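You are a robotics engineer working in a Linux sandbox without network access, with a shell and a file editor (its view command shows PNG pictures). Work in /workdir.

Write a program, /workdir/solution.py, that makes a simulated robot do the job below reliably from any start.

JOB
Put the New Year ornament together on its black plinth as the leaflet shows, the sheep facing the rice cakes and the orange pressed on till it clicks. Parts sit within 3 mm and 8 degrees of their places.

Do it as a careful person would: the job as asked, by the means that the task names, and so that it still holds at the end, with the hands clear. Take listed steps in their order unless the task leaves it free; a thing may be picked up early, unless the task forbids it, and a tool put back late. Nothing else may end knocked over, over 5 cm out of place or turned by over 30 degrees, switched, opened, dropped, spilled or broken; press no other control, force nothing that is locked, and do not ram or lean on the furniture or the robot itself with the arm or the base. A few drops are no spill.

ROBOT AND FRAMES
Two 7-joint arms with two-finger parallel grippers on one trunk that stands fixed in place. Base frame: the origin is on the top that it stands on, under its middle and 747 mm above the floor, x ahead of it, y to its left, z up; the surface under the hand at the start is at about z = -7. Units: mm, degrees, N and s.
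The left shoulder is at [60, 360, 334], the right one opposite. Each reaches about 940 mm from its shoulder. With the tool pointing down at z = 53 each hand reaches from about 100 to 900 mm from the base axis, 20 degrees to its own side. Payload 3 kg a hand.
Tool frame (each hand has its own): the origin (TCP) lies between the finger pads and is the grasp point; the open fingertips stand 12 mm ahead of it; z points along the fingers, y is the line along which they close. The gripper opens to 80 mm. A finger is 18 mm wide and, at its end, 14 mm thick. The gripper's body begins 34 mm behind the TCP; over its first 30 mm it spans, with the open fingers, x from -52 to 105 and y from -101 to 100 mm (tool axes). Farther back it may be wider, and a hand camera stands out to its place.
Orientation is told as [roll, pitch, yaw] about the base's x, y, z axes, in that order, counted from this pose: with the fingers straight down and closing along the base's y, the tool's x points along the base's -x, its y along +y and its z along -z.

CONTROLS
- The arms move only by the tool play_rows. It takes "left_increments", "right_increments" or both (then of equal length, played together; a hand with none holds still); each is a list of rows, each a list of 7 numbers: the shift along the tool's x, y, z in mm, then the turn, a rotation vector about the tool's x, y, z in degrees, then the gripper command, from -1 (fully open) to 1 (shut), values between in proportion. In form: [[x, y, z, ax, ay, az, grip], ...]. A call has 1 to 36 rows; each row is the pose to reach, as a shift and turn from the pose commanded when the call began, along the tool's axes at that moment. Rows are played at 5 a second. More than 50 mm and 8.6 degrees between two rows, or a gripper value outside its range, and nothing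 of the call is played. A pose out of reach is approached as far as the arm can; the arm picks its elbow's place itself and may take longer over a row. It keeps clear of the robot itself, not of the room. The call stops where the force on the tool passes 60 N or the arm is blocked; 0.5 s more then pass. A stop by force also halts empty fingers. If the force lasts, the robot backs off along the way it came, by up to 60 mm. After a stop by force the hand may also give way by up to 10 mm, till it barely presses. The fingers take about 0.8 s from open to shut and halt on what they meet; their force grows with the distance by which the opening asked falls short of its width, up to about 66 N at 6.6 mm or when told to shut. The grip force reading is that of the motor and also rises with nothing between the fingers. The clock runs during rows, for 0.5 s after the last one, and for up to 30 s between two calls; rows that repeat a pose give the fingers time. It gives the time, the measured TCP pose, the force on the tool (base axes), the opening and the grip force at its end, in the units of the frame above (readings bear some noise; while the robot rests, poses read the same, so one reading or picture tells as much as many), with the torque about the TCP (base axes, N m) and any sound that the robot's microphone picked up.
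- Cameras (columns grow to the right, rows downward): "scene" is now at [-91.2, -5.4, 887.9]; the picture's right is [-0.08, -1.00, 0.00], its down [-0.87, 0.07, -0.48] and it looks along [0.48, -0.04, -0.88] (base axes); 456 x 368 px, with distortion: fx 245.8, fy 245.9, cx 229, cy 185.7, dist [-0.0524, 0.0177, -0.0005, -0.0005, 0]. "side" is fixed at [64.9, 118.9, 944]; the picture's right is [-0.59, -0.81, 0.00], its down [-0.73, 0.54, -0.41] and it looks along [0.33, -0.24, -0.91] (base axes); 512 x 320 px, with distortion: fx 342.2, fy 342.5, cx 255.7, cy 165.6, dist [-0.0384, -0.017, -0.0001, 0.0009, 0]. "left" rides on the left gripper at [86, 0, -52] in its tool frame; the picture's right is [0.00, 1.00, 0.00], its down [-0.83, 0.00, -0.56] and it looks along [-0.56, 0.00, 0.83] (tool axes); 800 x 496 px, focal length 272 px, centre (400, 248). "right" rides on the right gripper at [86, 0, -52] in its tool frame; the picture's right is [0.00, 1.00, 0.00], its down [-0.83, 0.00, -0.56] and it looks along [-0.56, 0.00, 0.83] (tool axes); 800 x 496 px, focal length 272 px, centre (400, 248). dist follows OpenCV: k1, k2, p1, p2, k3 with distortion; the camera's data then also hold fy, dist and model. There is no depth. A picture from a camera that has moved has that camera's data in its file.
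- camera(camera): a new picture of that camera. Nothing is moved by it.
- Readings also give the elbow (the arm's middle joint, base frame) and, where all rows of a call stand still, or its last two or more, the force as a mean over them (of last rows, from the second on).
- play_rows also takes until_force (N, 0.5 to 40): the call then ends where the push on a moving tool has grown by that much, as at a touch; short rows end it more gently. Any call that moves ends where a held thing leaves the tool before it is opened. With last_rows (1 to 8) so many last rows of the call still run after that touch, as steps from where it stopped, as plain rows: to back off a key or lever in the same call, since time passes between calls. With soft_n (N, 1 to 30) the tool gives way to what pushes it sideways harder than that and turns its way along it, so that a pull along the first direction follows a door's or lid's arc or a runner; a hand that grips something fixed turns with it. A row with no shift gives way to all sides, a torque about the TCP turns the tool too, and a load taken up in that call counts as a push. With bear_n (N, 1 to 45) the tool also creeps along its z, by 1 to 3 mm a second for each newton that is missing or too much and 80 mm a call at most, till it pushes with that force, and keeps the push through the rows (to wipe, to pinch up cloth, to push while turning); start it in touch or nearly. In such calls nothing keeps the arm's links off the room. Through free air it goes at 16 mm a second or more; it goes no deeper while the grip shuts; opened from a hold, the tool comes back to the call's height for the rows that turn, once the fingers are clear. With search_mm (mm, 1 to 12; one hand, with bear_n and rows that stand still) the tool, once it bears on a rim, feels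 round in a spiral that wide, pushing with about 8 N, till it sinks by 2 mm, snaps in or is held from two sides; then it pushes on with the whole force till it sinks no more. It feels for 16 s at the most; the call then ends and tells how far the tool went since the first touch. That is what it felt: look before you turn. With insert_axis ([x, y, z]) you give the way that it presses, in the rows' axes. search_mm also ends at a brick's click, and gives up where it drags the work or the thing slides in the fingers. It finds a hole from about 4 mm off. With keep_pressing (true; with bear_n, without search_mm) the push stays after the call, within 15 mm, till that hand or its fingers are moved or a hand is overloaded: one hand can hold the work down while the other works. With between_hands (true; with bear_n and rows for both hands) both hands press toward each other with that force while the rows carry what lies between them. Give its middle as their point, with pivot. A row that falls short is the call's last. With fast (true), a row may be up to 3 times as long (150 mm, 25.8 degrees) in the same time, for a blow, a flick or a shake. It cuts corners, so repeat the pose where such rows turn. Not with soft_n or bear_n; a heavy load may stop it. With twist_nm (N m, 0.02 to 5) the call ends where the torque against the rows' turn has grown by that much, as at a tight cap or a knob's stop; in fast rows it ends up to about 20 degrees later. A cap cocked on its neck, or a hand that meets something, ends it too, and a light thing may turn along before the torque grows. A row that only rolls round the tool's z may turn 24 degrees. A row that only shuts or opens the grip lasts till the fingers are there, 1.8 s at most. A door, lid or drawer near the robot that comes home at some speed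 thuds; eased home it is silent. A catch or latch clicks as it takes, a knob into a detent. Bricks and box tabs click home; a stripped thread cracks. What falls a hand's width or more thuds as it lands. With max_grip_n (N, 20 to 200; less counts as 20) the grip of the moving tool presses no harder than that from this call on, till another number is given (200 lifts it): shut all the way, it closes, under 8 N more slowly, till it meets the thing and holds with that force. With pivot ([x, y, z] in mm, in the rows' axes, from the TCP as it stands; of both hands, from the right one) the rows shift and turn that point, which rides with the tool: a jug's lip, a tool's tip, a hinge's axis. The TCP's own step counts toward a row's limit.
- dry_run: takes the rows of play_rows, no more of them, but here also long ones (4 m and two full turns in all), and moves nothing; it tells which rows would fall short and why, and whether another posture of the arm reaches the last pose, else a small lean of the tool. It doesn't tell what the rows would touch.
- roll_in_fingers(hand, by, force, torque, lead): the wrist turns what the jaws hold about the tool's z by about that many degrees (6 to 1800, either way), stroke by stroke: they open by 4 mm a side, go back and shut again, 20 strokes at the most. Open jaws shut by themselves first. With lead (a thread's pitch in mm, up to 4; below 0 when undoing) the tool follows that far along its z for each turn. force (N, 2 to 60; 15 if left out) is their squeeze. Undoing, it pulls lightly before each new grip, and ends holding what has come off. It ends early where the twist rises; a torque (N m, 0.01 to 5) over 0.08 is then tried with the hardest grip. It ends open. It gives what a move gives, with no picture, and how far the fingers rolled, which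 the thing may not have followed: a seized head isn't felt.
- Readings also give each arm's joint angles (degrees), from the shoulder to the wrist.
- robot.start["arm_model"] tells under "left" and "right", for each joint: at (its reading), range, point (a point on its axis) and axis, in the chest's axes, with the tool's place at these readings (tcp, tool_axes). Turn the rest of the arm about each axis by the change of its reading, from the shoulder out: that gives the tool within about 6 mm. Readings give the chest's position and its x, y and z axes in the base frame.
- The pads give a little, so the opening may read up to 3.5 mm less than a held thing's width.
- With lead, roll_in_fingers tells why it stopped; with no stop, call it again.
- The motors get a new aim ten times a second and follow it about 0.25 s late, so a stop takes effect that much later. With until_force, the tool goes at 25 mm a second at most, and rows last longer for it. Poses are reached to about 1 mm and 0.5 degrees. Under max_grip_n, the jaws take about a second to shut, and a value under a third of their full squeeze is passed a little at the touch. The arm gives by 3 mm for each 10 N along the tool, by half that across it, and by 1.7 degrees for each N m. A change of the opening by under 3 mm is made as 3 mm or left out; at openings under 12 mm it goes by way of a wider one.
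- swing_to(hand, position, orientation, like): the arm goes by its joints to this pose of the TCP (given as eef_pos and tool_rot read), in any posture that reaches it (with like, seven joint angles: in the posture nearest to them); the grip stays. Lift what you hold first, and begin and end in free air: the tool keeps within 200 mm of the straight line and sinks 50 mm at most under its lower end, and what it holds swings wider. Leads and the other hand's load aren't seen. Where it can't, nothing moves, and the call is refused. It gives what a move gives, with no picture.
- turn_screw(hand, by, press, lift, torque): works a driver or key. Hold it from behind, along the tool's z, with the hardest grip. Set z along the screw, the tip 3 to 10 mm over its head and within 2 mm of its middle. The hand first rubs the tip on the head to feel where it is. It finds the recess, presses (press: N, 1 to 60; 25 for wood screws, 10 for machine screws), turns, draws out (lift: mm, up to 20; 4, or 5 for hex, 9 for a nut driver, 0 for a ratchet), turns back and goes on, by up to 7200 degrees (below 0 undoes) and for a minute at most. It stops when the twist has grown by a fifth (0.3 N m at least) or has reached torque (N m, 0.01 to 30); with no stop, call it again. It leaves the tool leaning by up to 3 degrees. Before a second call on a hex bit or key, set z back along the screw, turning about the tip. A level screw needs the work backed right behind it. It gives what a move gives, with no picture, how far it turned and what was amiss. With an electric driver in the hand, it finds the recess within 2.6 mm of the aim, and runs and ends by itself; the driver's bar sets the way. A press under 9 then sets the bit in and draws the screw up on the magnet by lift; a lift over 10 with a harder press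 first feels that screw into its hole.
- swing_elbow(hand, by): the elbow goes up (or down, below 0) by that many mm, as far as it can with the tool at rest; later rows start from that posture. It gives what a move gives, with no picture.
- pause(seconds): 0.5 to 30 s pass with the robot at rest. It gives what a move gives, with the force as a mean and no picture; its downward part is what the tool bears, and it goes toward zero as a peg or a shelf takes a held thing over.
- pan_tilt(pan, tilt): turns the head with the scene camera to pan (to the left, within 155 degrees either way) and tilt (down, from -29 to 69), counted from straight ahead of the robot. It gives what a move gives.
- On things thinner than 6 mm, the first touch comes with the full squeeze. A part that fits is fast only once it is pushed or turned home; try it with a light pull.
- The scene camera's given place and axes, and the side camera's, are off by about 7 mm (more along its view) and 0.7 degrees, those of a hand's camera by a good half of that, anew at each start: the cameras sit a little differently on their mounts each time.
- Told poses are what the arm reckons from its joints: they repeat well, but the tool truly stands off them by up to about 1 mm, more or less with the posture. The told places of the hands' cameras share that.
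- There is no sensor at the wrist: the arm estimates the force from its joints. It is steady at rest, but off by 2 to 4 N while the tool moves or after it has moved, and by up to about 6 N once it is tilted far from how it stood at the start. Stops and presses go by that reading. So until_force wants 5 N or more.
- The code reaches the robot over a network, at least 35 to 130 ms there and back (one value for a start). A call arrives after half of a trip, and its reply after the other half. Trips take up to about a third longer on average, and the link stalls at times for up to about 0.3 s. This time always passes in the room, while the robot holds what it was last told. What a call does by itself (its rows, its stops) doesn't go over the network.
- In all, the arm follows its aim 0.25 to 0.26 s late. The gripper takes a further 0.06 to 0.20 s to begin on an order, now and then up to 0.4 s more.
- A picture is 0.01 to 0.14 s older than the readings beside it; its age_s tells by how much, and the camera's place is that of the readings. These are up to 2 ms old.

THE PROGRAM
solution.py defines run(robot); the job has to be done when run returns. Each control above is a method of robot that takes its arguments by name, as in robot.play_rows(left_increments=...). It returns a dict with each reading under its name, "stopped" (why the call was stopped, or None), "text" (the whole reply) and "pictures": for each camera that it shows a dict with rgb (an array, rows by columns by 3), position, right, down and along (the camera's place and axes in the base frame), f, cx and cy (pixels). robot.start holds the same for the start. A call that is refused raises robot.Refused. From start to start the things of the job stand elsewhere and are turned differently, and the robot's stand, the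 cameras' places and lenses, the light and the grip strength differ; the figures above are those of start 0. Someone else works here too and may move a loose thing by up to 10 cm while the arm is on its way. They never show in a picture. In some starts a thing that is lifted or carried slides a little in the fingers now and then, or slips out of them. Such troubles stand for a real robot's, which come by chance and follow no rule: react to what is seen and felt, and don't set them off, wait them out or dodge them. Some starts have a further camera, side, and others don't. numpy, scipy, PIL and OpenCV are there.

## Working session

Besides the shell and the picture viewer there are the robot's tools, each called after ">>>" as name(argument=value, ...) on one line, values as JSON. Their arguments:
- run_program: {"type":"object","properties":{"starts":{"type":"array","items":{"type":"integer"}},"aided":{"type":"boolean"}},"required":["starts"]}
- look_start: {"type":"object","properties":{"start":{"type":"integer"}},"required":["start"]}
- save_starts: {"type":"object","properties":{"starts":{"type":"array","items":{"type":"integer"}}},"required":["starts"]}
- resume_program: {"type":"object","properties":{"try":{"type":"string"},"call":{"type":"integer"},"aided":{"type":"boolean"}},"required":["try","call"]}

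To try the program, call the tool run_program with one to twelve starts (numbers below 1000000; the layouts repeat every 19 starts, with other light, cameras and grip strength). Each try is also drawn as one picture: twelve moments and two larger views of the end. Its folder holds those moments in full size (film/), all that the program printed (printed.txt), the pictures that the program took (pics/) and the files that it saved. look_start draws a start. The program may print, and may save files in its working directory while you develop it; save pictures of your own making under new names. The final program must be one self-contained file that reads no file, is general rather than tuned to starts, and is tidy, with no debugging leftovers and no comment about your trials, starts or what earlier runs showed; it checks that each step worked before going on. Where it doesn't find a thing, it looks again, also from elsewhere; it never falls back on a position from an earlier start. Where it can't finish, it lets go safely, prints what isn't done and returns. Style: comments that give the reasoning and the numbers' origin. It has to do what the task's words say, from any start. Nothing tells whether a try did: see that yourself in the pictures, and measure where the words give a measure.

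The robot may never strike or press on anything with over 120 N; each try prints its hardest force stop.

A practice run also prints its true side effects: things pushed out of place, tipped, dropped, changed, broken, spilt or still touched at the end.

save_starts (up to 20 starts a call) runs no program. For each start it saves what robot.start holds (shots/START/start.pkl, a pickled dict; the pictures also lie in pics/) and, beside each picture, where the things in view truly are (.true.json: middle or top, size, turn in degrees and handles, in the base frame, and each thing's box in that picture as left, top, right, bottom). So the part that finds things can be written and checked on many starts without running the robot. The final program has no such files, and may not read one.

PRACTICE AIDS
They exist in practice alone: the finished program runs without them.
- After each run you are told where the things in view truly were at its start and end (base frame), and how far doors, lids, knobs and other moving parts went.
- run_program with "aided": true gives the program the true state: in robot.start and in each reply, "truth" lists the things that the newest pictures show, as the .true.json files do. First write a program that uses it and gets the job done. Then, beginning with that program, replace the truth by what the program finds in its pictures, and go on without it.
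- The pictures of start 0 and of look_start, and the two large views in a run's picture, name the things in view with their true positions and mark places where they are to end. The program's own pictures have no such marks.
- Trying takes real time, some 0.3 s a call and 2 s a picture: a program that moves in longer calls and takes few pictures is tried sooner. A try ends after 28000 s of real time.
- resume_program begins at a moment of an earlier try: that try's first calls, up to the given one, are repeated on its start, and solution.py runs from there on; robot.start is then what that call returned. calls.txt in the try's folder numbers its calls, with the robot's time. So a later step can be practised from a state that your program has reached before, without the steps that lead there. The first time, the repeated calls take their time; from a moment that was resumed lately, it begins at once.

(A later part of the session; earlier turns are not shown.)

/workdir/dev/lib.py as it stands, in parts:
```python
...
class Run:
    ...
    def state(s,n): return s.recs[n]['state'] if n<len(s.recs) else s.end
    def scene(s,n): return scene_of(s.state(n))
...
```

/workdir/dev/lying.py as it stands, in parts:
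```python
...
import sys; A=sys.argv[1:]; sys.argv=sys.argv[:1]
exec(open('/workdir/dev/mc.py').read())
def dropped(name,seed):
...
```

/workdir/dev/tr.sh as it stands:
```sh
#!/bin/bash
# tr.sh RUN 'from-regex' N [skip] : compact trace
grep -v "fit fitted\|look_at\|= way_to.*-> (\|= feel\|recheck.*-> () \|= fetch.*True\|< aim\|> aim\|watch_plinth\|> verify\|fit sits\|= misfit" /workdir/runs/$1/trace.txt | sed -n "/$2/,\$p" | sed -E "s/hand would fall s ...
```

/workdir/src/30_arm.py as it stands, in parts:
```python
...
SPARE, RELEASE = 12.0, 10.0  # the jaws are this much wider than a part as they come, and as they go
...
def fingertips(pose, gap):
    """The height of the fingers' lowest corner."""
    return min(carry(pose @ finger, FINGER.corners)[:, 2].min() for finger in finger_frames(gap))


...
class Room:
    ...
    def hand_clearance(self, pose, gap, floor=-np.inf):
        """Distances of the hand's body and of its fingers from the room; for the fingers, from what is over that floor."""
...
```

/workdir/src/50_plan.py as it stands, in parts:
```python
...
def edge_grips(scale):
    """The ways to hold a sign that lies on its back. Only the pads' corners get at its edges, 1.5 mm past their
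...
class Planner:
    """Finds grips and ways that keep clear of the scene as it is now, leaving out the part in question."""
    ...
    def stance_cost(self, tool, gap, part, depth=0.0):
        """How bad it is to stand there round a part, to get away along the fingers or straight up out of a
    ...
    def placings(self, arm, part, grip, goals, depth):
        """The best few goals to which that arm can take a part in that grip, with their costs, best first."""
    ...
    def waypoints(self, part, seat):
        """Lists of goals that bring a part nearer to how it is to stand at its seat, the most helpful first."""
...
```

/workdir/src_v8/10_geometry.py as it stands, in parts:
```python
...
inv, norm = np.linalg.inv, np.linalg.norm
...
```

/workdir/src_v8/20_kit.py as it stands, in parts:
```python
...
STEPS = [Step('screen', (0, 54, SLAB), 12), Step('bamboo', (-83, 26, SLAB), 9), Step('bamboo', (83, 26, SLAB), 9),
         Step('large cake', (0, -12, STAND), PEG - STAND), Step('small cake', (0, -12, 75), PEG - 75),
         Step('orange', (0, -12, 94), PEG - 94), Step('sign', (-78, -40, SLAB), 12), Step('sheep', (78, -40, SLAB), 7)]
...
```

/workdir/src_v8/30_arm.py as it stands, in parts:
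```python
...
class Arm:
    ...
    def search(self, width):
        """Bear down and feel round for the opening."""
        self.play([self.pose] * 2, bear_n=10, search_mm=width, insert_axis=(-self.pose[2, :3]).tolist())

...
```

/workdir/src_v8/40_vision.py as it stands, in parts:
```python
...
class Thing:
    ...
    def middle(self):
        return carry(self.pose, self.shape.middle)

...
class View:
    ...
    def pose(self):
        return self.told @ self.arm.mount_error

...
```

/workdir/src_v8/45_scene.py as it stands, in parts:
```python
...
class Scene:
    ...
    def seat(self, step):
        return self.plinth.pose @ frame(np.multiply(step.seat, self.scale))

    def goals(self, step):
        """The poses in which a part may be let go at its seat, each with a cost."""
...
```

>>> run_program(starts=[16,4,2,12,0,10], aided=true)

```text
start 16: the program ran to its end; ended at 1127 s after 707 calls; force stops 0; side effects: none; picture: runs/037_start16/film.png
truly, at the start (base frame, mm): ornament plinth middle [285.0, 115.0, 41.0], turned 17.0 degrees; large rice cake middle [319.0, 306.0, 9.0], turned -108.0 degrees; small rice cake middle [212.0, -63.0, 7.0], turned -109.0 degrees; gold screen middle [294.0, -154.0, 51.0], turned -109.0 degrees; bamboo decoration middle [418.0, 443.0, 30.0], turned -96.0 degrees; bamboo decoration middle [176.0, -221.0, 30.0], turned 171.0 degrees; greeting sign middle [403.0, 279.0, 28.0], turned -108.0 degrees; clay sheep middle [253.0, -114.0, 17.0], turned -56.0 degrees; wooden orange middle [496.0, 344.0, 4.0], turned -174.0 degrees; ornament leaflet middle [543.0, 74.0, 125.0], turned -107.0 degrees; blue t-shirt middle [570.0, 565.0, 3.0], its own corners (two of the hem, then the upper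 outer ends) [[692.0, 557.0, 4.0], [675.0, 493.0, 1.0], [580.0, 487.0, 2.0], [619.0, 627.0, 4.0]], the middle of its top edge [690.0, 535.0, 0.0], 27% lying open; rice cake board middle [370.0, 328.0, 3.0], turned -108.0 degrees; yuzu soap middle [764.0, 519.0, 5.0], turned -104.0 degrees
truly, at the end (base frame, mm): ornament plinth middle [286.0, 113.0, 41.0], turned 17.0 degrees; large rice cake middle [289.0, 103.0, 51.0], turned -68.0 degrees; small rice cake middle [289.0, 102.0, 71.0], turned -109.0 degrees; gold screen middle [271.0, 161.0, 64.0], turned 17.0 degrees; bamboo decoration middle [205.0, 114.0, 48.0], turned 18.0 degrees; bamboo decoration middle [353.0, 159.0, 48.0], turned 15.0 degrees; greeting sign middle [228.0, 57.0, 41.0], turned 16.0 degrees; clay sheep middle [364.0, 97.0, 30.0], turned 16.0 degrees; wooden orange middle [289.0, 102.0, 91.0], turned -57.0 degrees
inject sign 0.15
sign: the sign slipped out of the fingers
inject sheep 0.15
sheep: the sheep slipped out of the fingers
forced drag sheep
The ornament is together.

start 4: the program ran to its end; ended at 1180 s after 730 calls; force stops 0; side effects: none; picture: runs/037_start4/film.png
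truly, at the start (base frame, mm): ornament plinth middle [318.0, 1.0, 47.0], turned 164.0 degrees; large rice cake middle [335.0, 158.0, 14.0], turned -98.0 degrees; small rice cake middle [249.0, -276.0, 12.0], turned -86.0 degrees; gold screen middle [361.0, -331.0, 57.0], turned -86.0 degrees; bamboo decoration middle [298.0, 304.0, 35.0], turned -76.0 degrees; bamboo decoration middle [315.0, -359.0, 41.0], turned -33.0 degrees; greeting sign middle [424.0, 145.0, 33.0], turned -98.0 degrees; clay sheep middle [229.0, -389.0, 22.0], turned 8.0 degrees; wooden orange middle [507.0, 255.0, 9.0], turned 15.0 degrees; ornament leaflet middle [569.0, -64.0, 130.0], turned -101.0 degrees; blue t-shirt middle [544.0, 423.0, 9.0], its own corners (two of the hem, then the upper outer ends) [[667.0, 429.0, 9.0], [657.0, 363.0, 6.0], [563.0, 347.0, 7.0], [587.0, 491.0, 9.0]], the middle of its top edge [668.0, 406.0, 5.0], 27% lying open; yuzu soap middle [742.0, 399.0, 27.0], turned 85.0 degrees; rice cake board middle [383.0, 189.0, 9.0], turned -98.0 degrees
truly, at the end (base frame, mm): ornament plinth middle [318.0, 1.0, 47.0], turned 164.0 degrees; large rice cake middle [321.0, 11.0, 57.0], turned -84.0 degrees; small rice cake middle [321.0, 12.0, 77.0], turned 22.0 degrees; gold screen middle [304.0, -48.0, 71.0], turned 164.0 degrees; bamboo decoration middle [236.0, -1.0, 54.0], turned 162.0 degrees; bamboo decoration middle [387.0, -45.0, 54.0], turned 163.0 degrees; greeting sign middle [400.0, 16.0, 47.0], turned -16.0 degrees; clay sheep middle [261.0, 57.0, 35.0], turned 164.0 degrees; wooden orange middle [321.0, 12.0, 98.0], turned -78.0 degrees
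screen: the sheep has been moved
inject sign 0.35
sign: the sign slipped out of the fingers
sign: the sign slid in the fingers as it was lifted
sign: the sheep has been moved
inject sheep 0.35
sheep: the sheep slipped out of the fingers
forced drag sheep
The ornament is together.

start 2: the program ran to its end; ended at 829 s after 531 calls; force stops 0; side effects: none; picture: runs/037_start2/film.png
truly, at the start (base frame, mm): ornament plinth middle [288.0, -88.0, 44.0], turned 165.0 degrees; large rice cake middle [312.0, 132.0, 10.0], turned -105.0 degrees; small rice cake middle [262.0, -328.0, 8.0], turned -77.0 degrees; gold screen middle [385.0, -365.0, 55.0], turned -77.0 degrees; bamboo decoration middle [259.0, 258.0, 33.0], turned 109.0 degrees; bamboo decoration middle [453.0, -492.0, 9.0], turned -169.0 degrees; greeting sign middle [402.0, 108.0, 30.0], turned -105.0 degrees; clay sheep middle [292.0, -253.0, 13.0], turned 52.0 degrees; wooden orange middle [342.0, 45.0, 5.0], turned 48.0 degrees; ornament leaflet middle [571.0, -104.0, 126.0], turned -93.0 degrees; rice cake board middle [365.0, 158.0, 5.0], turned -105.0 degrees; blue t-shirt middle [504.0, 406.0, 4.0], its own corners (two of the hem, then the upper outer ends) [[625.0, 423.0, 5.0], [622.0, 357.0, 2.0], [529.0, 332.0, 3.0], [540.0, 477.0, 5.0]], the middle of its top edge [628.0, 401.0, 1.0], 27% lying open; gold screen board middle [319.0, -360.0, 5.0], turned -77.0 degrees; yuzu soap middle [703.0, 400.0, 5.0], turned -93.0 degrees
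truly, at the end (base frame, mm): ornament plinth middle [289.0, -89.0, 44.0], turned 165.0 degrees; large rice cake middle [292.0, -77.0, 55.0], turned 147.0 degrees; small rice cake middle [292.0, -77.0, 76.0], turned 129.0 degrees; gold screen middle [276.0, -140.0, 69.0], turned 165.0 degrees; bamboo decoration middle [361.0, -134.0, 52.0], turned 167.0 degrees; bamboo decoration middle [204.0, -92.0, 52.0], turned 163.0 degrees; greeting sign middle [373.0, -70.0, 44.0], turned -14.0 degrees; clay sheep middle [228.0, -32.0, 32.0], turned 165.0 degrees; wooden orange middle [292.0, -77.0, 97.0], turned 29.0 degrees
inject sign 0.1
sign: the sign slipped out of the fingers
forced drag sign
inject sheep 0.1
sheep: the sheep slipped out of the fingers
forced drag sheep
The ornament is together.

start 12: the program ran to its end; ended at 1751 s after 972 calls; force stops 0; side effects: newyear sheep broken; picture: runs/037_start12/film.png
truly, at the start (base frame, mm): ornament plinth middle [260.0, -5.0, 44.0], turned -127.0 degrees; large rice cake middle [229.0, 200.0, 11.0], turned -97.0 degrees; small rice cake middle [270.0, -232.0, 9.0], turned -100.0 degrees; gold screen middle [369.0, -313.0, 56.0], turned -100.0 degrees; bamboo decoration middle [162.0, 259.0, 33.0], turned -146.0 degrees; bamboo decoration middle [329.0, -332.0, 39.0], turned -26.0 degrees; greeting sign middle [321.0, 189.0, 31.0], turned -97.0 degrees; clay sheep middle [201.0, -202.0, 13.0], turned -44.0 degrees; wooden orange middle [356.0, 328.0, 6.0], turned 24.0 degrees; yuzu soap middle [578.0, 521.0, 6.0], turned -85.0 degrees; blue t-shirt middle [380.0, 499.0, 5.0], its own corners (two of the hem, then the upper outer ends) [[497.0, 533.0, 5.0], [503.0, 467.0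, 2.0], [415.0, 429.0, 3.0], [405.0, 574.0, 5.0]], the middle of its top edge [504.0, 511.0, 1.0], 27% lying open; ornament leaflet middle [518.0, 4.0, 127.0], turned -85.0 degrees; rice cake board middle [277.0, 234.0, 6.0], turned -97.0 degrees
truly, at the end (base frame, mm): ornament plinth middle [260.0, -5.0, 44.0], turned -127.0 degrees; large rice cake middle [251.0, 1.0, 56.0], turned -97.0 degrees; small rice cake middle [251.0, 1.0, 76.0], turned 108.0 degrees; gold screen middle [302.0, -37.0, 69.0], turned -127.0 degrees; bamboo decoration middle [255.0, -94.0, 38.0], turned -121.0 degrees; bamboo decoration middle [329.0, 44.0, 52.0], turned -129.0 degrees; greeting sign middle [271.0, -284.0, 3.0], turned 138.0 degrees; clay sheep middle [533.0, 7670.0, -60735.0], turned -65.0 degrees; wooden orange middle [251.0, 2.0, 97.0], turned 101.0 degrees
inject sign 0.3
sign: the sign slipped out of the fingers
forced drag sign
inject sheep 0.3
sign: the sheep slipped out of the fingers
SKIP the sign could not be put in its place
SKIP the sheep could not be put in its place
Not done: the sheep could not be put in its place; the sign is not in its place; the sheep is not in its place

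start 0: the program ran to its end; ended at 1318 s after 966 calls; force stops 0; side effects: none; picture: runs/037_start0/film.png
truly, at the start (base frame, mm): ornament plinth middle [352.0, -97.0, 42.0], turned 7.0 degrees; large rice cake middle [294.0, 104.0, 9.0], turned -81.0 degrees; small rice cake middle [355.0, -311.0, 8.0], turned -81.0 degrees; gold screen middle [472.0, -355.0, 53.0], turned -81.0 degrees; bamboo decoration middle [381.0, 53.0, 31.0], turned 26.0 degrees; bamboo decoration middle [520.0, -327.0, 31.0], turned -40.0 degrees; greeting sign middle [383.0, 118.0, 29.0], turned -81.0 degrees; clay sheep middle [446.0, -216.0, 12.0], turned -15.0 degrees; wooden orange middle [253.0, 240.0, 4.0], turned 164.0 degrees; ornament leaflet middle [593.0, -62.0, 126.0], turned -82.0 degrees; rice cake board middle [330.0, 148.0, 4.0], turned -81.0 degrees; blue t-shirt middle [415.0, 420.0, 4.0], its own corners (two of the hem, then the upper outer ends) [[530.0, 462.0, 4.0], [540.0, 396.0, 1.0], [455.0, 353.0, 2.0], [435.0, 497.0, 4.0]], the middle of its top edge [537.0, 441.0, 0.0], 27% lying open; gold screen board middle [409.0, -346.0, 4.0], turned -81.0 degrees; yuzu soap middle [611.0, 456.0, 12.0], turned -81.0 degrees
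truly, at the end (base frame, mm): ornament plinth middle [353.0, -98.0, 42.0], turned 7.0 degrees; large rice cake middle [354.0, -109.0, 53.0], turned 29.0 degrees; small rice cake middle [354.0, -109.0, 72.0], turned -51.0 degrees; gold screen middle [346.0, -47.0, 66.0], turned 7.0 degrees; bamboo decoration middle [272.0, -83.0, 50.0], turned 8.0 degrees; bamboo decoration middle [427.0, -63.0, 50.0], turned 6.0 degrees; greeting sign middle [285.0, -144.0, 42.0], turned -173.0 degrees; clay sheep middle [428.0, -126.0, 31.0], turned 7.0 degrees; wooden orange middle [354.0, -109.0, 93.0], turned -35.0 degrees
inject sign 0.3
sign: the sign slipped out of the fingers
forced drag sign
sign: the sign is not where it was
sign: the sign does not sit in its place
inject sheep 0.2
sheep: the sheep slipped out of the fingers
The ornament is together.

start 10: the program ran to its end; ended at 1171 s after 714 calls; force stops 0; side effects: none; picture: runs/037_start10/film.png
truly, at the start (base frame, mm): ornament plinth middle [225.0, -92.0, 43.0], turned -77.0 degrees; large rice cake middle [249.0, 115.0, 9.0], turned -66.0 degrees; small rice cake middle [299.0, -319.0, 7.0], turned -53.0 degrees; gold screen middle [430.0, -302.0, 55.0], turned -53.0 degrees; bamboo decoration middle [178.0, 89.0, 32.0], turned -77.0 degrees; bamboo decoration middle [442.0, -402.0, 32.0], turned -80.0 degrees; greeting sign middle [336.0, 154.0, 29.0], turned -66.0 degrees; clay sheep middle [369.0, -347.0, 17.0], turned 68.0 degrees; wooden orange middle [187.0, 197.0, 9.0], turned -166.0 degrees; ornament leaflet middle [542.0, -27.0, 124.0], turned -78.0 degrees; gold screen board middle [366.0, -325.0, 3.0], turned -53.0 degrees
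truly, at the end (base frame, mm): ornament plinth middle [225.0, -92.0, 43.0], turned -77.0 degrees; large rice cake middle [213.0, -95.0, 55.0], turned -101.0 degrees; small rice cake middle [213.0, -95.0, 76.0], turned 159.0 degrees; gold screen middle [278.0, -81.0, 69.0], turned -77.0 degrees; bamboo decoration middle [268.0, -168.0, 52.0], turned -78.0 degrees; bamboo decoration middle [233.0, -6.0, 52.0], turned -77.0 degrees; greeting sign middle [169.0, -25.0, 43.0], turned -77.0 degrees; clay sheep middle [202.0, -174.0, 31.0], turned -77.0 degrees; wooden orange middle [213.0, -95.0, 98.0], turned -10.0 degrees
inject sign 0.3
sign: the sign slipped out of the fingers
sheep: the sheep slipped out of the fingers
forced drag sheep
sheep: the sheep slipped out of the fingers
sheep: the sheep does not sit in its place
The ornament is together.
```

```bash
cd /workdir; W=190 dev/tr.sh 037_start10 '> do sheep' 70 | grep -v "= find\|= way_to\|settle\|= fetch\|max_grip_n': 20}"
```

```text
 384 181 > do sheep
 395 183 > take sheep[ 370.3 -344.2 -2.3 0 0.4 67 ] Pick(left [ 66 -30 0 137 0 73 -47.] grip[ 2 0 28 180 0 0 0.] w21.9)
 403 184 play l 9 [-0.4 -0.4 25.6 0 0 0 0.2] uf8.0 | pos [370.7, -342.3, 25.1] F [0.0, 1.3, 1.2] gap 33.6 0.0 | 
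 405 184 play l 2 [ 0 0 0 0 0 0 1.] {'max_grip_n': 200} | pos [370.7, -342.3, 25.1] F [-0.1, 1.3, 1.2] gap 21.6 38.1 | 
 407 184 = watch_held left view89 -> 0.02 [ 1.51 -0.03 27.41 -179.98 0 0 0 ]
 407 184 > insert left sheep
 409 184 play l 5 [ -1 -0.6 -181.9 0 0 0 1 ] {} | pos [371.0, -342.2, 62.1] F [-1.0, 0.0, 1.2] gap 0.0 30.4 | the held thing left the tool; the commanded p 
 410 184 play l 2 [ 0 0 0 0 0 0 0.2] {} | pos [371.0, -342.1, 62.2] F [-1.1, -0.5, 1.6] gap 31.9 0.0 | 
 410 184 ! bring the sheep slipped out of the fingers
 410 184 ! insert the sheep slipped out of the fingers
 410 184 > look_round
 427 189 > draw_out sheep[ 357.5 -330.5 7.8 -72.1 -56.8 59.9] sheep
 433 191 play r 2 [0 0 0 0 0 0 1.] {} | pos [358.2, -328.8, 101.2] F [0.5, 5.2, -0.7] gap 0.0 30.1 | 
 434 191 play r 16 [ 2 -0.2 63.4 0 0.4 -0.1 1 ] uf8.0 | pos [341.3, -328.8, 41.1] F [1.1, 2.5, -1.3] gap 0.0 29.8 | 
 435 191 play r 7 [-2.3 -0.2 12.6 0 -0.1 -0.1 1 ] uf6 | pos [340.1, -328.7, 33.7] F [0.1, 3.7, -2.1] gap 0.0 30.0 | TOUCH 
 436 191 play r 9 [-30.9 0.1 -8.3 0 0 0 1 ] {'bear_n': 6} | pos [371.3, -328.7, 33.5] F [-3.6, 1.8, 6.6] gap 0.0 30.5 | 
 438 191 < draw_out -> True 
 438 191 > look_round
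 457 256 > take sheep[ 389.3 -330.5 9.7 -75.6 -60.1 56.8] Pick(left [ 69 -30 0 137 0 73 54.] grip[ -3.5 -6.8 28.8 -90 75 0 0 ] w41.6)
 465 256 play l 9 [ 0.2 -0.1 25 0.2 -0.1 -0.3 -0.3] uf8.0 | pos [359.5, -326.0, 15.2] F [-0.9, -1.0, 1.6] gap 54.0 0.2 | 
 467 256 play l 2 [ 0 0 0 0 0 0 1.] {'max_grip_n': 200} | pos [359.0, -326.2, 15.3] F [-1.3, 0.3, 2.1] gap 41.3 38.5 | 
 469 257 = watch_held left view100 -> 0.52 [ -3.79 -6.07 29.66 -89.61 76.03 -0.02 0 ]
 469 257 > put_down left [ 203.2 -176.7 11.8 102.6 0 0 0 ] [37]
 473 257 = watch_held left view101 -> 0.57 [ -3.5 -6.51 29.23 -89.43 76.01 0.02 0 ]
 474 257 = bring left [37] -> [ 294.6 203.7 2.1 -14.4 -153.9 43.8 0 ] 
 475 257 = watch_held left view102 -> 0.57 [ -3.68 -6.26 29.38 -89.61 76.18 -0.01 0 ]
 476 257 play l 5 [-15.9 0.6 9.6 0.2 0.1 0.1 1 ] uf8.0 | pos [296.9, 199.1, 55.7] F [0.3, -0.3, -0.3] gap 41.3 38.0 | 
 476 257 > lower left [ 294.6 203.7 2.1 -14.4 -153.9 43.8 0 ] 18.01
 480 257 play l 11 [-17.6 0.6 12.3 -0.2 -0.3 -0.3 1 ] uf8.0 | pos [297.3, 199.0, 32.2] F [0.0, -0.2, 2.3] gap 41.3 37.6 | TOUCH 
 480 257 < lower -> True 
 481 257 play l 2 [0 0 0 0 0 0 -0.3] {} | pos [297.3, 199.0, 32.2] F [-0.2, -0.7, 1.8] gap 52.3 0.0 | 
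 483 258 > look_round
 503 306 > take sheep[294.7 206.5 -2.7 -0.3 0 161.9] Pick(right [ 68 -30 0 137 0 73 86.] grip[ 2 0 23 180 0 0 0.] w21.9)
 511 306 play r 9 [ 0.6 -0.1 25.5 0.2 -0.2 0.1 0.2] uf8.0 | pos [292.1, 206.9, 20.5] F [1.3, 3.1, -0.6] gap 34.1 0.2 | 
 513 306 play r 2 [ 0 0 0 0 0 0 1.] {'max_grip_n': 200} | pos [292.2, 206.9, 20.6] F [1.4, 3.1, -0.6] gap 22.1 38.8 | 
 515 307 = watch_held right view110 -> 0.43 [ 2.21 0.12 22.8 -179.93 -0.04 0.1 0 ]
 515 307 > put_down right [ 203.2 -176.7 11.8 102.6 0 0 0 ] [20]
 519 308 = watch_held right view111 -> 0.45 [ 2.48 0.21 22.88 179.97 -0.02 0.15 0 ]
 520 308 = bring right [20] -> [292.7 125 -1.6 -17.4 0 0 0 ] 
 521 309 = watch_held right view112 -> 0.41 [ 2.25 -0.34 22.85 -179.63 0.21 0.06 0 ]
 522 309 play r 5 [ 0.5 0 19 0.3 -0.1 0 1 ] uf8.0 | pos [289.6, 125.7, 45.7] F [2.6, 2.4, 0.2] gap 22.1 39.4 | 
 522 309 > lower right [292.7 125 -1.6 -17.4 0 0 0 ] 18.01
 526 309 play r 12 [ 0.4 -0.4 22.3 0.1 -0.1 0 1 ] uf8.0 | pos [290.7, 125.8, 20.6] F [1.5, 1.1, -1.1] gap 22.1 38.6 | TOUCH 
 526 309 < lower -> True 
 527 309 play r 2 [ 0 0 0 0 0 0 0.2] {} | pos [290.7, 125.7, 20.5] F [1.6, 1.2, -1.4] gap 33.1 0.1 | 
 537 311 > take sheep[292.8 125.5 -1.7 0 0 163 ] Pick(left [ 45 -30 0 137 0 73 -152.] grip[ 2 0 28 0 0 0 0.] w21.9)
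 545 311 play l 9 [ 0.3 -0.8 25 0.2 0.2 -0.3 0.2] uf8.0 | pos [291.6, 125.2, 26.6] F [-1.0, 1.3, 0.4] gap 33.4 0.1 | 
 547 311 play l 2 [ 0 0 0 0 0 0 1.] {'max_grip_n': 200} | pos [292.0, 125.0, 26.8] F [0.3, 1.2, 1.0] gap 21.4 38.2 | 
 548 311 play l 4 [ 0 -0.2 -30 0 0 0 1 ] {} | pos [292.1, 125.9, 56.9] F [-1.7, 1.1, 1.1] gap 0.5 0.0 | the held thing left the tool; the commanded p 
 549 311 play l 2 [ 0 0 0 0 0 0 0.2] {} | pos [292.2, 125.9, 56.9] F [-1.6, 1.1, 1.1] gap 31.0 0.2 | 
 549 311 ! take the sheep slipped out of the fingers
 549 311 ! fetch the sheep slipped out of the fingers
 549 311 > look_round
```

```bash
cd /workdir && W=170 dev/tr.sh 037_start12 '> do sign' 500 | grep "> take\|= bring\|!\|> insert\|search_table\|draw_out\|INJECT\|bear_n\|> do" | sed -E 's/= bring (left|right) .* ->/= bring ->/' | head -50
```

```text
 297 120 > do sign
 301 121 > take sign[321 189.2 0 0.2 -0.4 -96.7] Pick(right [ 66 -30 0 137 0 73 -197.] grip[ -1.3 0 56.3 0 0 -15 0 ] w5.9)
 313 121 > insert right sign
 316 121 INJECT sign 0.3 [303 147 137.]
 319 121 ! bring the sign slipped out of the fingers
 319 121 ! insert the sign slipped out of the fingers
 329 123 > draw_out sign[276.4 152.5 4.8 -91.6 6.3 -3.1] sign
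 338 125 play r 8 [-16 27.7 0.1 0 0 0 1 ] {'bear_n': 6} | pos [295.6, 209.9, 17.5] F [-3.8, -4.1, 6.9] gap 0.0 51.0 | 
 340 125 < draw_out -> True 
 350 127 > draw_out sign[283.4 164.9 2 -87.5 3.8 -6.1] sign
 359 128 play r 9 [-8.3 30.9 0 0 0 0 1 ] {'bear_n': 6} | pos [295.5, 225.8, 17.4] F [-1.9, -6.0, 7.0] gap 0.0 49.2 | 
 361 128 < draw_out -> True 
 375 138 > take sign[287.4 179.9 4.9 -91.5 2.8 -7.4] Pick(right [ 69 -30 0 137 0 73 75.] grip[ 0 -10.5 30.9 0 90 0 0 ] w61.8)
 393 139 = bring -> [242.4 211.3 5 109.3 24.9 -85 0 ] 
 422 154 > take sign[244.3 210.1 2.6 -75 55.5 -57.3] Pick(right [ 70 -30 0 137 0 73 -127.] grip[ 0 -10.5 34 -90 90 0 0 ] w27.2)
 439 155 = bring -> [261.3 191 2.6 159.7 86.1 -31.8 0 ] 
 463 160 > take sign[261.7 191.1 4.4 -90.6 13.6 -18.2] Pick(right [ 71 -30 0 137 0 73 0.] grip[ 0 -12.4 34 90 105 0 0 ] w27.2)
 480 161 = bring -> [ 288.7 194 5 -144.2 74.8 47.9 0 ] 
 503 176 > take sign[288.2 194.9 4.2 -88.5 -27.6 24.3] Pick(right [ 72 -30 0 137 0 73 -51.] grip[ 0 -10.5 48.6 90 90 0 0 ] w27.2)
 520 176 = bring right ((0.36, [ 301.2 -245.7 5.4 87.5 -6.4 -88 0 ]), (0.36, [ 314.7 -273.5 5.4 147.5 73 -49.6 0 ]), (0.51, [349.3 293.5 5.2 -32.5 -73 49.6 0 ]), (0.56, [
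 548 180 > take sheep[ 202.7 -204.9 -6.1 -0.3 0.6 -43.6] Pick(left [ 74 -30 0 137 0 73 30.] grip[ 4.3 0 31 0 0 15 0 ] w21.2)
 563 182 INJECT sheep 0.3 [226 -90 136.]
 566 182 ! bring the sheep slipped out of the fingers
 566 182 ! put_down the sheep slipped out of the fingers
 576 210 > draw_out sign[ 299.8 -245.7 4.7 -65 74.9 -68.7] sign
 585 212 play l 9 [-27.8 15.9 0.2 0 0 0 1 ] {'bear_n': 6} | pos [358.2, -232.0, 17.6] F [-2.2, -1.0, 5.2] gap 0.0 48.3 | 
 587 212 < draw_out -> True 
 607 247 > take sign[ 317.8 -235 2.8 -69.8 71.4 -73.7] Pick(left [ 40 -30 30 137 0 73 -199.] grip[ 0 -10.5 30.9 180 90 0 0 ] w61.8)
 624 248 = bring -> [ 251.7 -307.3 2.8 141.5 67.4 -58.8 0 ] 
 633 248 ! do the sign could not be put in its place
 633 248 > do sheep
 647 276 > search_table 0
 681 316 > search_table 1
 712 354 > search_table 2
 742 395 > search_table 3
 775 433 > search_table 4
 808 468 > search_table 5
 839 506 > search_table 6
 872 542 > search_table 7
 904 577 > search_table 8
 935 615 > search_table 9
 968 655 ! do the sheep could not be put in its place
```

```bash
cd /workdir && cat > dev/sheepstats.py <<'EOF'
import glob,re,sys,collections
rows=[]
for f in sorted(glob.glob('/workdir/runs/0[1-9][0-9]_*/trace.txt')):
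    d=f.split('/')[-2]
    if int(d[:3])<int(sys.argv[1]): continue
    L=open(f).read().split('\n'); sc=[re.search(r'scale ([0-9.]+)',l) for l in L]; sc=[float(m[1]) for m in sc if m]
    if not sc: continue
    for i,l in enumerate(L):
        if '> take sheep' in l:
            g=[float(x) for x in re.search(r'grip\[([^\]]*)\]',l)[1].split()]; w=float(re.search(r' w([0-9.]+)',l)[1])
            if w>25: continue
            out='ok'; zs=[]; F=gap=None; gaps=[]
            for m in L[i+1:]:
                if '> take' in m or '> do' in m or '> verify' in m or '> look_round' in m: break
                if 'INJECT' in m: out='inj'; break
                if 'slipped out' in m: out='SLIP'; break
                if 'slid' in m and '!' in m: out='slid'
                q=re.search(r'gap ([0-9.]+) ([0-9.]+)',m)
                if q and float(q[2])>19 and float(q[1])>5: F=float(q[2]); gaps.append(float(q[1]))
                if '= watch_held' in m: zs.append(float(re.search(r'\[([^\]]*)\]\s*$',m)[1].split()[2]))
            rows.append((round(g[2]-23*sc[0]),round(g[0]),abs(round(g[5])),d,F,gaps[:1]+gaps[-1:],[round(z-g[2],1) for z in zs[:1]+zs[-1:]],out))
C=collections.Counter((r[0],r[2],r[-1]) for r in rows); print(sorted(C.items()))
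for r in sorted(rows,key=lambda r:r[:4]):
    if r[-1] in('SLIP','slid') or r[6] and r[6][-1]>1.5 or r[5] and r[5][0]-r[5][-1]>0.8: print(*r)
EOF
python3 dev/sheepstats.py 12
```

```text
[((0, 0, 'ok'), 4), ((0, 15, 'ok'), 5), ((0, 30, 'ok'), 1), ((1, 60, 'ok'), 1), ((3, 0, 'inj'), 1), ((3, 0, 'ok'), 3), ((4, 30, 'ok'), 1), ((5, 0, 'SLIP'), 2), ((5, 0, 'ok'), 18), ((5, 15, 'ok'), 2), ((5, 60, 'ok'), 1), ((6, 30, 'ok'), 2), ((7, 0, 'SLIP'), 1), ((7, 0, 'inj'), 1), ((7, 0, 'ok'), 6), ((7, 15, 'SLIP'), 1), ((7, 15, 'inj'), 1), ((7, 15, 'ok'), 20), ((8, 30, 'ok'), 1), ((8, 45, 'inj'), 2), ((8, 45, 'ok'), 5), ((9, 0, 'inj'), 1), ((9, 0, 'ok'), 4), ((9, 15, 'inj'), 2), ((9, 15, 'ok'), 27), ((11, 0, 'ok'), 3), ((11, 15, 'inj'), 1), ((11, 15, 'ok'), 5)]
0 2 15 012_start10 39.1 [22.1, 20.6] [16.9, 17.3] ok
5 -6 60 035_start12 66.4 [21.4, 21.4] [0.6, 2.4] ok
5 2 0 037_start10 38.1 [21.6, 21.6] [-0.6, -0.6] SLIP
5 2 0 037_start10 38.2 [21.4, 21.4] [] SLIP
5 2 0 037_start10 38.0 [21.6, 21.4] [-0.2, 3.1] ok
5 2 0 037_start16 57.5 [19.8, 19.6] [0.4, 2.6] ok
7 2 0 021_start40 61.1 [20.9, 20.9] [] SLIP
7 4 15 019_start25 50.7 [19.7, 19.7] [0.8, 3.7] ok
7 4 15 035_start18 25.7 [20.8, 20.8] [-0.4, 3.5] ok
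7 4 15 036_start16 57.7 [19.6, 19.6] [-0.3, -0.3] SLIP
9 2 0 020_start31 30.9 [20.5, 20.5] [-0.3, 3.2] ok
9 2 0 020_start40 61.2 [20.9, 20.9] [-0.0, 2.4] ok
9 2 0 037_start10 37.7 [21.6, 21.4] [2.8, 2.2] ok
11 2 0 013_start2 38.0 [20.6, 20.6] [0.1, 5.8] ok
11 5 15 022_start53 63.6 [20.7, 20.7] [-0.2, 3.1] ok
```

```bash
cd /workdir && export OMP_NUM_THREADS=1 OPENBLAS_NUM_THREADS=1; sed -n 79,112p src/45_scene.py; cat > /tmp/t3.py <<'EOF'
import sys; A=sys.argv[1:]; sys.argv=sys.argv[:1]
exec(open('/workdir/dev/mc.py').read())
R=Run('037_start12'); step=STEPS[6]; seen=[]
for n in range(len(R.recs)):
    sc=None
    for t in R.state(n)['loose']:
        if t[0]=='sign' and t[1][2,2]<.5 and not any(norm(t[1]-s)<3 for s in seen):
            seen.append(t[1]); sc=R.scene(n)
    if not sc: continue
    part=[t for t in sc.loose if t.name=='sign'][0]; P=Planner(sc,part)
    print(n,part.middle.round(),part.pose[2,:3].round(3),'bottom %.1f'%(part.bottom-sc.table), 'foot->top',part.pose[:2,2].round(2))
    W=[sc.goals(step)]+list(P.waypoints(part,sc.seat(step)))[:1]
    for g in edge_grips(sc.scale):
        T=part.pose@g.pose; n_=[[len(P.placings(a,part,g,w,d)) for a in arms] for w,d in zip(W,(12,17))]
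        if np.any(n_): print('   ',g.pose[:3,3].round(),'z',g.pose[:3,2].round(1),'x',g.pose[:3,0].round(1),'tips %.1f'%(fingertips(T,g.width+SPARE)-part.bottom),'body/fing',np.round(P.room.hand_clearance(T,g.width+SPARE,part.bottom),1),'%.1f'%P.stance_cost(T,g.width+SPARE,part),n_)
EOF
python3 /tmp/t3.py
```

```text
    def settle(self, thing, views, others, off=6.0, shift=(0, 0, 0)):
        """Fit a resting thing that is up to off mm out; gives its support and the thing."""
        views = sorted((v for v in views if v.shows(v.project(thing.middle), -thing.shape.radius)),
                       key=lambda v: norm(v.pose[:3, 3] - thing.middle))[:4]
        if not views:
            return 0, thing
        axis = thing.pose[:3, 2]
        rolls = thing.name in ('bamboo', *ROUND) and abs(axis[2]) < 0.3
        tilt = 0.3 if abs(axis[2]) > 0.99 else 4
        pivot, roll = frame(thing.middle) @ spin(np.degrees(np.arctan2(axis[1], axis[0]))), 30 if rolls else tilt
        if thing.name in RACKS and axis[2] > 0.99:  # a board may lean in its rack
            pivot, roll = thing.pose, 2
        slack = off, off, 0.6, roll, tilt, 12 * min(1, 50 / thing.shape.radius)
        reach = np.clip(off * views[0].focal / norm(views[0].pose[:3, 3] - thing.middle), 3, 14)
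        return fit(thing, views, slack, reach, others, pivot, shift)

    def pin_down(self, thing, views, others, off=6.0):
        """Like settle. But an edge may be taken for its neighbour, so a poor fit is begun again from all round."""
        fits = [self.settle(thing, views, others, min(off, 4))]
        if 'tray' in thing.name:  # set off by its rim's thickness, it still fits fairly
            fits += [self.settle(thing.at(fits[0][1].pose @ frame((x, y, 0))), views, others, 2)
                     for x in (-4, 0, 4) for y in (-4, 0, 4) if x or y]
        if fits[0][0] < SURE:
            fits += [self.settle(thing, views, others, 0.75 * off, carry(spin(a), (0, off, 0))) for a in range(0, 360, 60)]
        return best_of(fits, CHANCE)

    def best_twin(self, thing, views, others):
        """Like settle, for the best of the poses that the thing may have been mistaken for and its own."""
        poses = [thing.pose @ twin for twin in [np.eye(4), *TWINS.get(thing.name, [])]]
        return max((self.settle(thing.at(pose), views, others, 3) for pose in poses), key=likelihood)

    def chart(self, views, area=WHOLE_TABLE, step=3.0, blind=()):
        """A map of that part of the table, leaving out the leaflet, which has pictures of all the parts."""
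        return Map(views, (*area[0], self.table), np.array(area[1]), step, [t for t in (self.leaflet, *blind) if t])
73 [280. 183.   4.] [-0.03 -1.   -0.03] bottom 5.7 foot->top [0.1  0.99]
    [  0. -13.  49.] z [-0.   0.7 -0.7] x [-0.  -0.7 -0.7] tips 1.3 body/fing [ 5.7 -3.4] inf [[1, 1], [1, 1]]
    [  0. -13.  49.] z [-0.   0.7 -0.7] x [0.  0.7 0.7] tips 1.3 body/fing [-16.1  -3.4] inf [[1, 1], [1, 1]]
    [  0. -13.  49.] z [-0.   0.9 -0.5] x [0.  0.5 0.9] tips 1.2 body/fing [ 2.9 -1.8] inf [[1, 1], [0, 0]]
    [  0. -13.  34.] z [-0.   0.7 -0.7] x [-0.  -0.7 -0.7] tips 1.7 body/fing [ 6.7 -2.8] inf [[1, 1], [0, 0]]
    [  0. -13.  34.] z [-0.   0.7 -0.7] x [0.  0.7 0.7] tips 1.7 body/fing [-15.7  -2.8] inf [[1, 1], [1, 1]]
    [  0. -13.  34.] z [-0.   0.9 -0.5] x [0.  0.5 0.9] tips 1.6 body/fing [ 4.5 -2. ] inf [[1, 1], [0, 0]]
77 [287. 196.   3.] [ 0.02 -1.    0.04] bottom 5.0 foot->top [0.11 0.99]
    [  0. -13.  49.] z [-0.   0.7 -0.7] x [-0.  -0.7 -0.7] tips 3.0 body/fing [ 9.4 -6.7] inf [[1, 1], [1, 1]]
    [  0. -13.  49.] z [-0.   0.7 -0.7] x [0.  0.7 0.7] tips 3.0 body/fing [-10.2  -6.7] inf [[1, 1], [1, 1]]
    [  0. -13.  49.] z [-0.   0.9 -0.5] x [0.  0.5 0.9] tips 3.1 body/fing [ 7.2 -6.8] inf [[1, 1], [0, 0]]
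    [  0. -13.  34.] z [-0.   0.7 -0.7] x [-0.  -0.7 -0.7] tips 2.3 body/fing [10.8 -6.8] inf [[1, 1], [0, 0]]
    [  0. -13.  34.] z [-0.   0.7 -0.7] x [0.  0.7 0.7] tips 2.3 body/fing [-13.   -6.8] inf [[1, 1], [1, 1]]
    [  0. -13.  34.] z [-0.   0.9 -0.5] x [0.  0.5 0.9] tips 2.5 body/fing [11.8 -6.8] inf [[1, 1], [0, 0]]
81 [291. 211.   4.] [ 0.05 -1.   -0.03] bottom 5.9 foot->top [0.11 0.99]
    [  0. -13.  49.] z [-0.   0.7 -0.7] x [-0.  -0.7 -0.7] tips 0.8 body/fing [6.5 1.7] inf [[1, 1], [1, 1]]
    [  0. -13.  49.] z [-0.   0.7 -0.7] x [0.  0.7 0.7] tips 0.8 body/fing [-15.4   1.7] inf [[1, 1], [1, 1]]
    [  0. -13.  49.] z [-0.   0.9 -0.5] x [0.  0.5 0.9] tips 0.7 body/fing [11.7  2.3] inf [[1, 1], [0, 0]]
    [  0. -13.  34.] z [-0.   0.7 -0.7] x [-0.  -0.7 -0.7] tips 1.2 body/fing [ 6.1 -5.7] inf [[1, 1], [0, 0]]
    [  0. -13.  34.] z [-0.   0.7 -0.7] x [0.  0.7 0.7] tips 1.2 body/fing [-15.   -5.7] inf [[1, 1], [1, 1]]
    [  0. -13.  34.] z [-0.   0.9 -0.5] x [0.  0.5 0.9] tips 1.1 body/fing [ 1.1 -5.7] inf [[1, 1], [0, 0]]
91 [274. 219.   4.] [-0.   -1.    0.03] bottom 5.9 foot->top [0.96 0.29]
    [  0. -13.  49.] z [-0.   0.7 -0.7] x [-0.  -0.7 -0.7] tips 2.9 body/fing [9.4 0.5] inf [[1, 1], [1, 1]]
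    [  0. -13.  49.] z [-0.   0.7 -0.7] x [0.  0.7 0.7] tips 2.9 body/fing [-8.5  0.5] inf [[1, 1], [1, 1]]
    [  0. -13.  49.] z [-0.   0.9 -0.5] x [0.  0.5 0.9] tips 3.0 body/fing [9.  2.7] 1.6 [[1, 1], [0, 0]]
    [  0. -13.  34.] z [-0.   0.7 -0.7] x [-0.  -0.7 -0.7] tips 2.4 body/fing [8.8 6. ] 0.5 [[1, 1], [0, 0]]
    [  0. -13.  34.] z [-0.   0.7 -0.7] x [0.  0.7 0.7] tips 2.4 body/fing [-10.2   6. ] inf [[1, 1], [1, 1]]
    [  0. -13.  34.] z [-0.   0.9 -0.5] x [0.  0.5 0.9] tips 2.5 body/fing [6.6 9.7] 0.9 [[1, 1], [0, 0]]
101 [272. 220.   4.] [ 0.06 -1.   -0.02] bottom 5.7 foot->top [0.34 0.94]
    [  0. -13.  49.] z [-0.   0.7 -0.7] x [-0.  -0.7 -0.7] tips 0.7 body/fing [ 5.4 11. ] inf [[1, 1], [1, 1]]
    [  0. -13.  49.] z [-0.   0.7 -0.7] x [0.  0.7 0.7] tips 0.7 body/fing [-15.1  11. ] inf [[1, 1], [1, 1]]
    [  0. -13.  49.] z [-0.   0.9 -0.5] x [0.  0.5 0.9] tips 0.6 body/fing [12. 11.] inf [[1, 1], [0, 0]]
    [  0. -13.  34.] z [-0.   0.7 -0.7] x [-0.  -0.7 -0.7] tips 1.0 body/fing [ 5.6 11. ] inf [[1, 1], [0, 0]]
    [  0. -13.  34.] z [-0.   0.7 -0.7] x [0.  0.7 0.7] tips 1.0 body/fing [-14.8  11. ] inf [[1, 1], [1, 1]]
    [  0. -13.  34.] z [-0.   0.9 -0.5] x [0.  0.5 0.9] tips 0.9 body/fing [ 2.3 11. ] inf [[1, 1], [0, 0]]
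111 [271. 221.   3.] [ 0.03 -1.   -0.03] bottom 5.2 foot->top [-0.54  0.84]
    [  0. -13.  49.] z [-0.   0.7 -0.7] x [-0.  -0.7 -0.7] tips 1.4 body/fing [-2.8 22. ] inf [[1, 1], [1, 1]]
    [  0. -13.  49.] z [-0.   0.7 -0.7] x [0.  0.7 0.7] tips 1.4 body/fing [-16.6  22. ] inf [[1, 1], [1, 1]]
    [  0. -13.  49.] z [-0.   0.9 -0.5] x [0.  0.5 0.9] tips 1.2 body/fing [-1.1  inf] inf [[1, 1], [0, 0]]
    [  0. -13.  34.] z [-0.   0.7 -0.7] x [-0.  -0.7 -0.7] tips 1.8 body/fing [ 4.7 16.7] inf [[1, 1], [0, 0]]
    [  0. -13.  34.] z [-0.   0.7 -0.7] x [0.  0.7 0.7] tips 1.8 body/fing [-16.1  16.7] inf [[1, 1], [1, 1]]
    [  0. -13.  34.] z [-0.   0.9 -0.5] x [0.  0.5 0.9] tips 1.7 body/fing [ 1.7 17.9] inf [[1, 1], [0, 0]]
121 [ 331. -248.    4.] [-0.07 -1.   -0.02] bottom 5.7 foot->top [ 1.   -0.07]
    [  0. -13.  49.] z [-0.   0.7 -0.7] x [-0.  -0.7 -0.7] tips 0.4 body/fing [3.3 0.3] inf [[1, 1], [1, 1]]
    [  0. -13.  49.] z [-0.   0.7 -0.7] x [0.  0.7 0.7] tips 0.4 body/fing [-15.2   0.3] inf [[1, 1], [1, 1]]
    [  0. -13.  49.] z [-0.   0.9 -0.5] x [0.  0.5 0.9] tips 0.3 body/fing [11.8  4.4] inf [[1, 1], [0, 0]]
    [  0. -13.  34.] z [-0.   0.7 -0.7] x [-0.  -0.7 -0.7] tips 0.7 body/fing [3.1 9. ] inf [[1, 1], [0, 0]]
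    [  0. -13.  34.] z [-0.   0.7 -0.7] x [0.  0.7 0.7] tips 0.7 body/fing [-14.9   9. ] inf [[1, 1], [1, 1]]
    [  0. -13.  34.] z [-0.   0.9 -0.5] x [0.  0.5 0.9] tips 0.6 body/fing [11.   9.4] inf [[1, 1], [0, 0]]
132 [ 349. -237.    3.] [ 0.04 -1.   -0.01] bottom 4.8 foot->top [ 1.   -0.07]
    [  0. -13.  49.] z [-0.   0.7 -0.7] x [-0.  -0.7 -0.7] tips 0.7 body/fing [-4.7 -1.3] inf [[1, 1], [1, 1]]
    [  0. -13.  49.] z [-0.   0.7 -0.7] x [0.  0.7 0.7] tips 0.7 body/fing [-15.1  -1.3] inf [[1, 1], [1, 1]]
    [  0. -13.  49.] z [-0.   0.9 -0.5] x [0.  0.5 0.9] tips 0.7 body/fing [12.   0.8] inf [[1, 1], [0, 0]]
    [  0. -13.  34.] z [-0.   0.7 -0.7] x [-0.  -0.7 -0.7] tips 0.9 body/fing [2.4 2.4] inf [[1, 1], [0, 0]]
    [  0. -13.  34.] z [-0.   0.7 -0.7] x [0.  0.7 0.7] tips 0.9 body/fing [-15.    2.4] inf [[1, 1], [1, 1]]
    [  0. -13.  34.] z [-0.   0.9 -0.5] x [0.  0.5 0.9] tips 0.8 body/fing [12.2  2.4] inf [[1, 1], [0, 0]]
142 [ 270. -284.    4.] [ 0.01 -1.    0.01] bottom 7.1 foot->top [0.66 0.75]
    [  0. -13.  49.] z [-0.   0.7 -0.7] x [-0.  -0.7 -0.7] tips 1.5 body/fing [ 9.  17.3] 0.4 [[1, 1], [1, 1]]
    [  0. -13.  49.] z [-0.   0.7 -0.7] x [0.  0.7 0.7] tips 1.5 body/fing [-10.8  17.3] inf [[1, 1], [1, 1]]
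    [  0. -13.  49.] z [-0.   0.9 -0.5] x [0.  0.5 0.9] tips 1.6 body/fing [ 5.6 15. ] 1.1 [[1, 1], [0, 0]]
    [  0. -13.  34.] z [-0.   0.7 -0.7] x [-0.  -0.7 -0.7] tips 1.4 body/fing [ 8.8 12.7] 0.5 [[1, 1], [0, 0]]
    [  0. -13.  34.] z [-0.   0.7 -0.7] x [0.  0.7 0.7] tips 1.4 body/fing [-14.3  12.7] inf [[1, 1], [1, 1]]
    [  0. -13.  34.] z [-0.   0.9 -0.5] x [0.  0.5 0.9] tips 1.5 body/fing [ 5.5 10.7] 1.1 [[1, 1], [0, 0]]
```

```bash
cd /workdir && for s in 12 0 2 4 16; do echo == $s; W=150 dev/tr.sh 037_start$s '> do sign' 900 | grep -v "= find\|= way_to\|look_round\|< draw" | grep -A5 "> draw_out" | grep -v "play . 2 \|uf8\|^--" | sed -E 's/\] \(.*/]/; s/ Pick.*//' | head -8; done
```

```text
== 12
 329 123 > draw_out sign[276.4 152.5 4.8 -91.6 6.3 -3.1] sign
 337 124 play r 6 [ 0.6 -0.1 11.7 0 0.3 0.1 1 ] uf6 | pos [280.0, 183.2, 17.6] F [-0.5, 0.1, 1.3] gap 0.0 51.0 | TOUCH 
 338 125 play r 8 [-16 27.7 0.1 0 0 0 1 ] {'bear_n': 6} | pos [295.6, 209.9, 17.5] F [-3.8, -4.1, 6.9] gap 0.0 51.0 | 
 350 126 = fetch sign[283.4 164.9 2 -87.5 3.8 -6.1]
 350 127 > draw_out sign[283.4 164.9 2 -87.5 3.8 -6.1] sign
 358 128 play r 6 [-0.7 0.1 11.4 0 -0.1 0.1 1 ] uf6 | pos [287.7, 195.3, 17.5] F [-0.7, 0.0, 0.9] gap 0.0 49.5 | TOUCH 
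 359 128 play r 9 [-8.3 30.9 0 0 0 0 1 ] {'bear_n': 6} | pos [295.5, 225.8, 17.4] F [-1.9, -6.0, 7.0] gap 0.0 49.2 | 
 371 130 = fetch sign[287.4 179.9 4.9 -91.5 2.8 -7.4]
== 0
 320 126 > draw_out sign[ 263.7 176.8 2.3 -38.6 104.2 -101.5] sign
 336 127 play r 6 [ 0.1 -0.5 11.9 0 0 0.2 1 ] uf6 | pos [283.5, 154.5, 16.5] F [-0.2, -0.5, 1.2] gap 0.0 46.3 | TOUCH 
 337 127 play r 9 [-32 0.2 0 0 0 0 1 ] {'bear_n': 6} | pos [314.8, 154.7, 16.3] F [-3.3, -0.8, 6.5] gap 0.0 46.5 | 
 356 129 dry left (row 26: the arm is stretched; short by 43.0 mm and 0.0 degrees; no clear posture reaches the last pose from here; it does with the 
== 2
 304 167 > draw_out sign[383.3 99.4 2.9 -73.1 -63.5 65 ] sign
 312 169 play l 7 [ 0.3 0.3 12.6 -0.1 0 -0.3 1 ] uf6 | pos [352.5, 103.1, 17.3] F [1.4, -1.2, 2.1] gap 0.0 27.2 | TOUCH 
 313 169 play l 9 [-8.4 30.9 -0.1 0 0 0 1 ] {'bear_n': 6} | pos [360.9, 133.8, 17.1] F [-0.1, -2.0, 5.0] gap 0.0 27.0 | 
 334 171 > take sign[387.2 111.3 2.8 -72.8 -65.1 63.7]
 400 182 > draw_out sheep[ 269.9 -235.5 5.7 86.1 40.2 39.2] sheep
 409 186 play l 7 [ 0.1 0.7 12.1 -0.2 0 0.2 1 ] uf6 | pos [283.7, -252.0, 27.1] F [1.1, 0.7, 1.5] gap 0.0 18.2 | TOUCH 
 410 186 play l 8 [ -2.7 -31.9 -0.2 0 0 0 1 ] {'bear_n': 6} | pos [314.5, -243.6, 27.0] F [-0.7, 1.2, 5.1] gap 0.0 18.9 | 
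 411 186 MISS left [-1.1 -0.1 3.3 -0.1 -0.2 0 ] [ 55.3 44.2 12.5 100.9 -14.2 36.6 -184 ]
== 4
 408 210 > draw_out sign[454.1 171.5 12.1 -66.7 89.3 -64.4] sign
 408 211 = fetch sign[454.1 171.5 12.1 -66.7 89.3 -64.4]
 415 213 > take sign[454.1 171.5 12.1 -66.7 89.3 -64.4]
 419 213 settle sign (view94) 0.81 [ 1.08 -1.7 -0.67 -1.52 -0.33 -6.25]
 421 213 settle sign (view94, view95) 0.79 [ 1.14 -1.88 -0.65 -1.83 0 -6.72]
 580 273 > draw_out sheep[ 195.7 -105.6 7.7 79.1 -52.9 -54.6] sheep
 591 274 play l 7 [-0.1 0.2 12.4 0 0 0 1 ] uf6 | pos [176.5, -109.2, 30.4] F [-0.8, -0.2, -1.5] gap 0.0 37.6 | TOUCH 
 592 274 play l 9 [-24.5 -20.6 0 0 0 0 1 ] {'bear_n': 6} | pos [208.3, -110.0, 30.3] F [-3.7, -0.8, 7.7] gap 0.0 37.2 | 
== 16
 340 184 > draw_out sign[403.7 291.7 5.5 -89.4 18.7 -21.3] sign
 340 185 = fetch sign[403.7 291.7 5.5 -89.4 18.7 -21.3]
 340 186 = fetch sign[403.7 291.7 5.5 -89.4 18.7 -21.3]
 340 186 = fetch sign[403.7 291.7 5.5 -89.4 18.7 -21.3]
 344 187 > take sign[403.7 291.7 5.5 -89.4 18.7 -21.3]
 348 187 settle sign (view77) 0.60 [-1.35 0.77 -4.46 1.65 1.38 -0.15]
 492 211 > draw_out sheep[ 377 -235.1 2.1 -86.8 -21.2 23.6] sheep
 506 213 play r 7 [0 0.1 12.4 0 0 0 1 ] uf6 | pos [365.6, -219.6, 25.3] F [0.4, -1.4, 1.5] gap 0.0 40.3 | TOUCH 
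```

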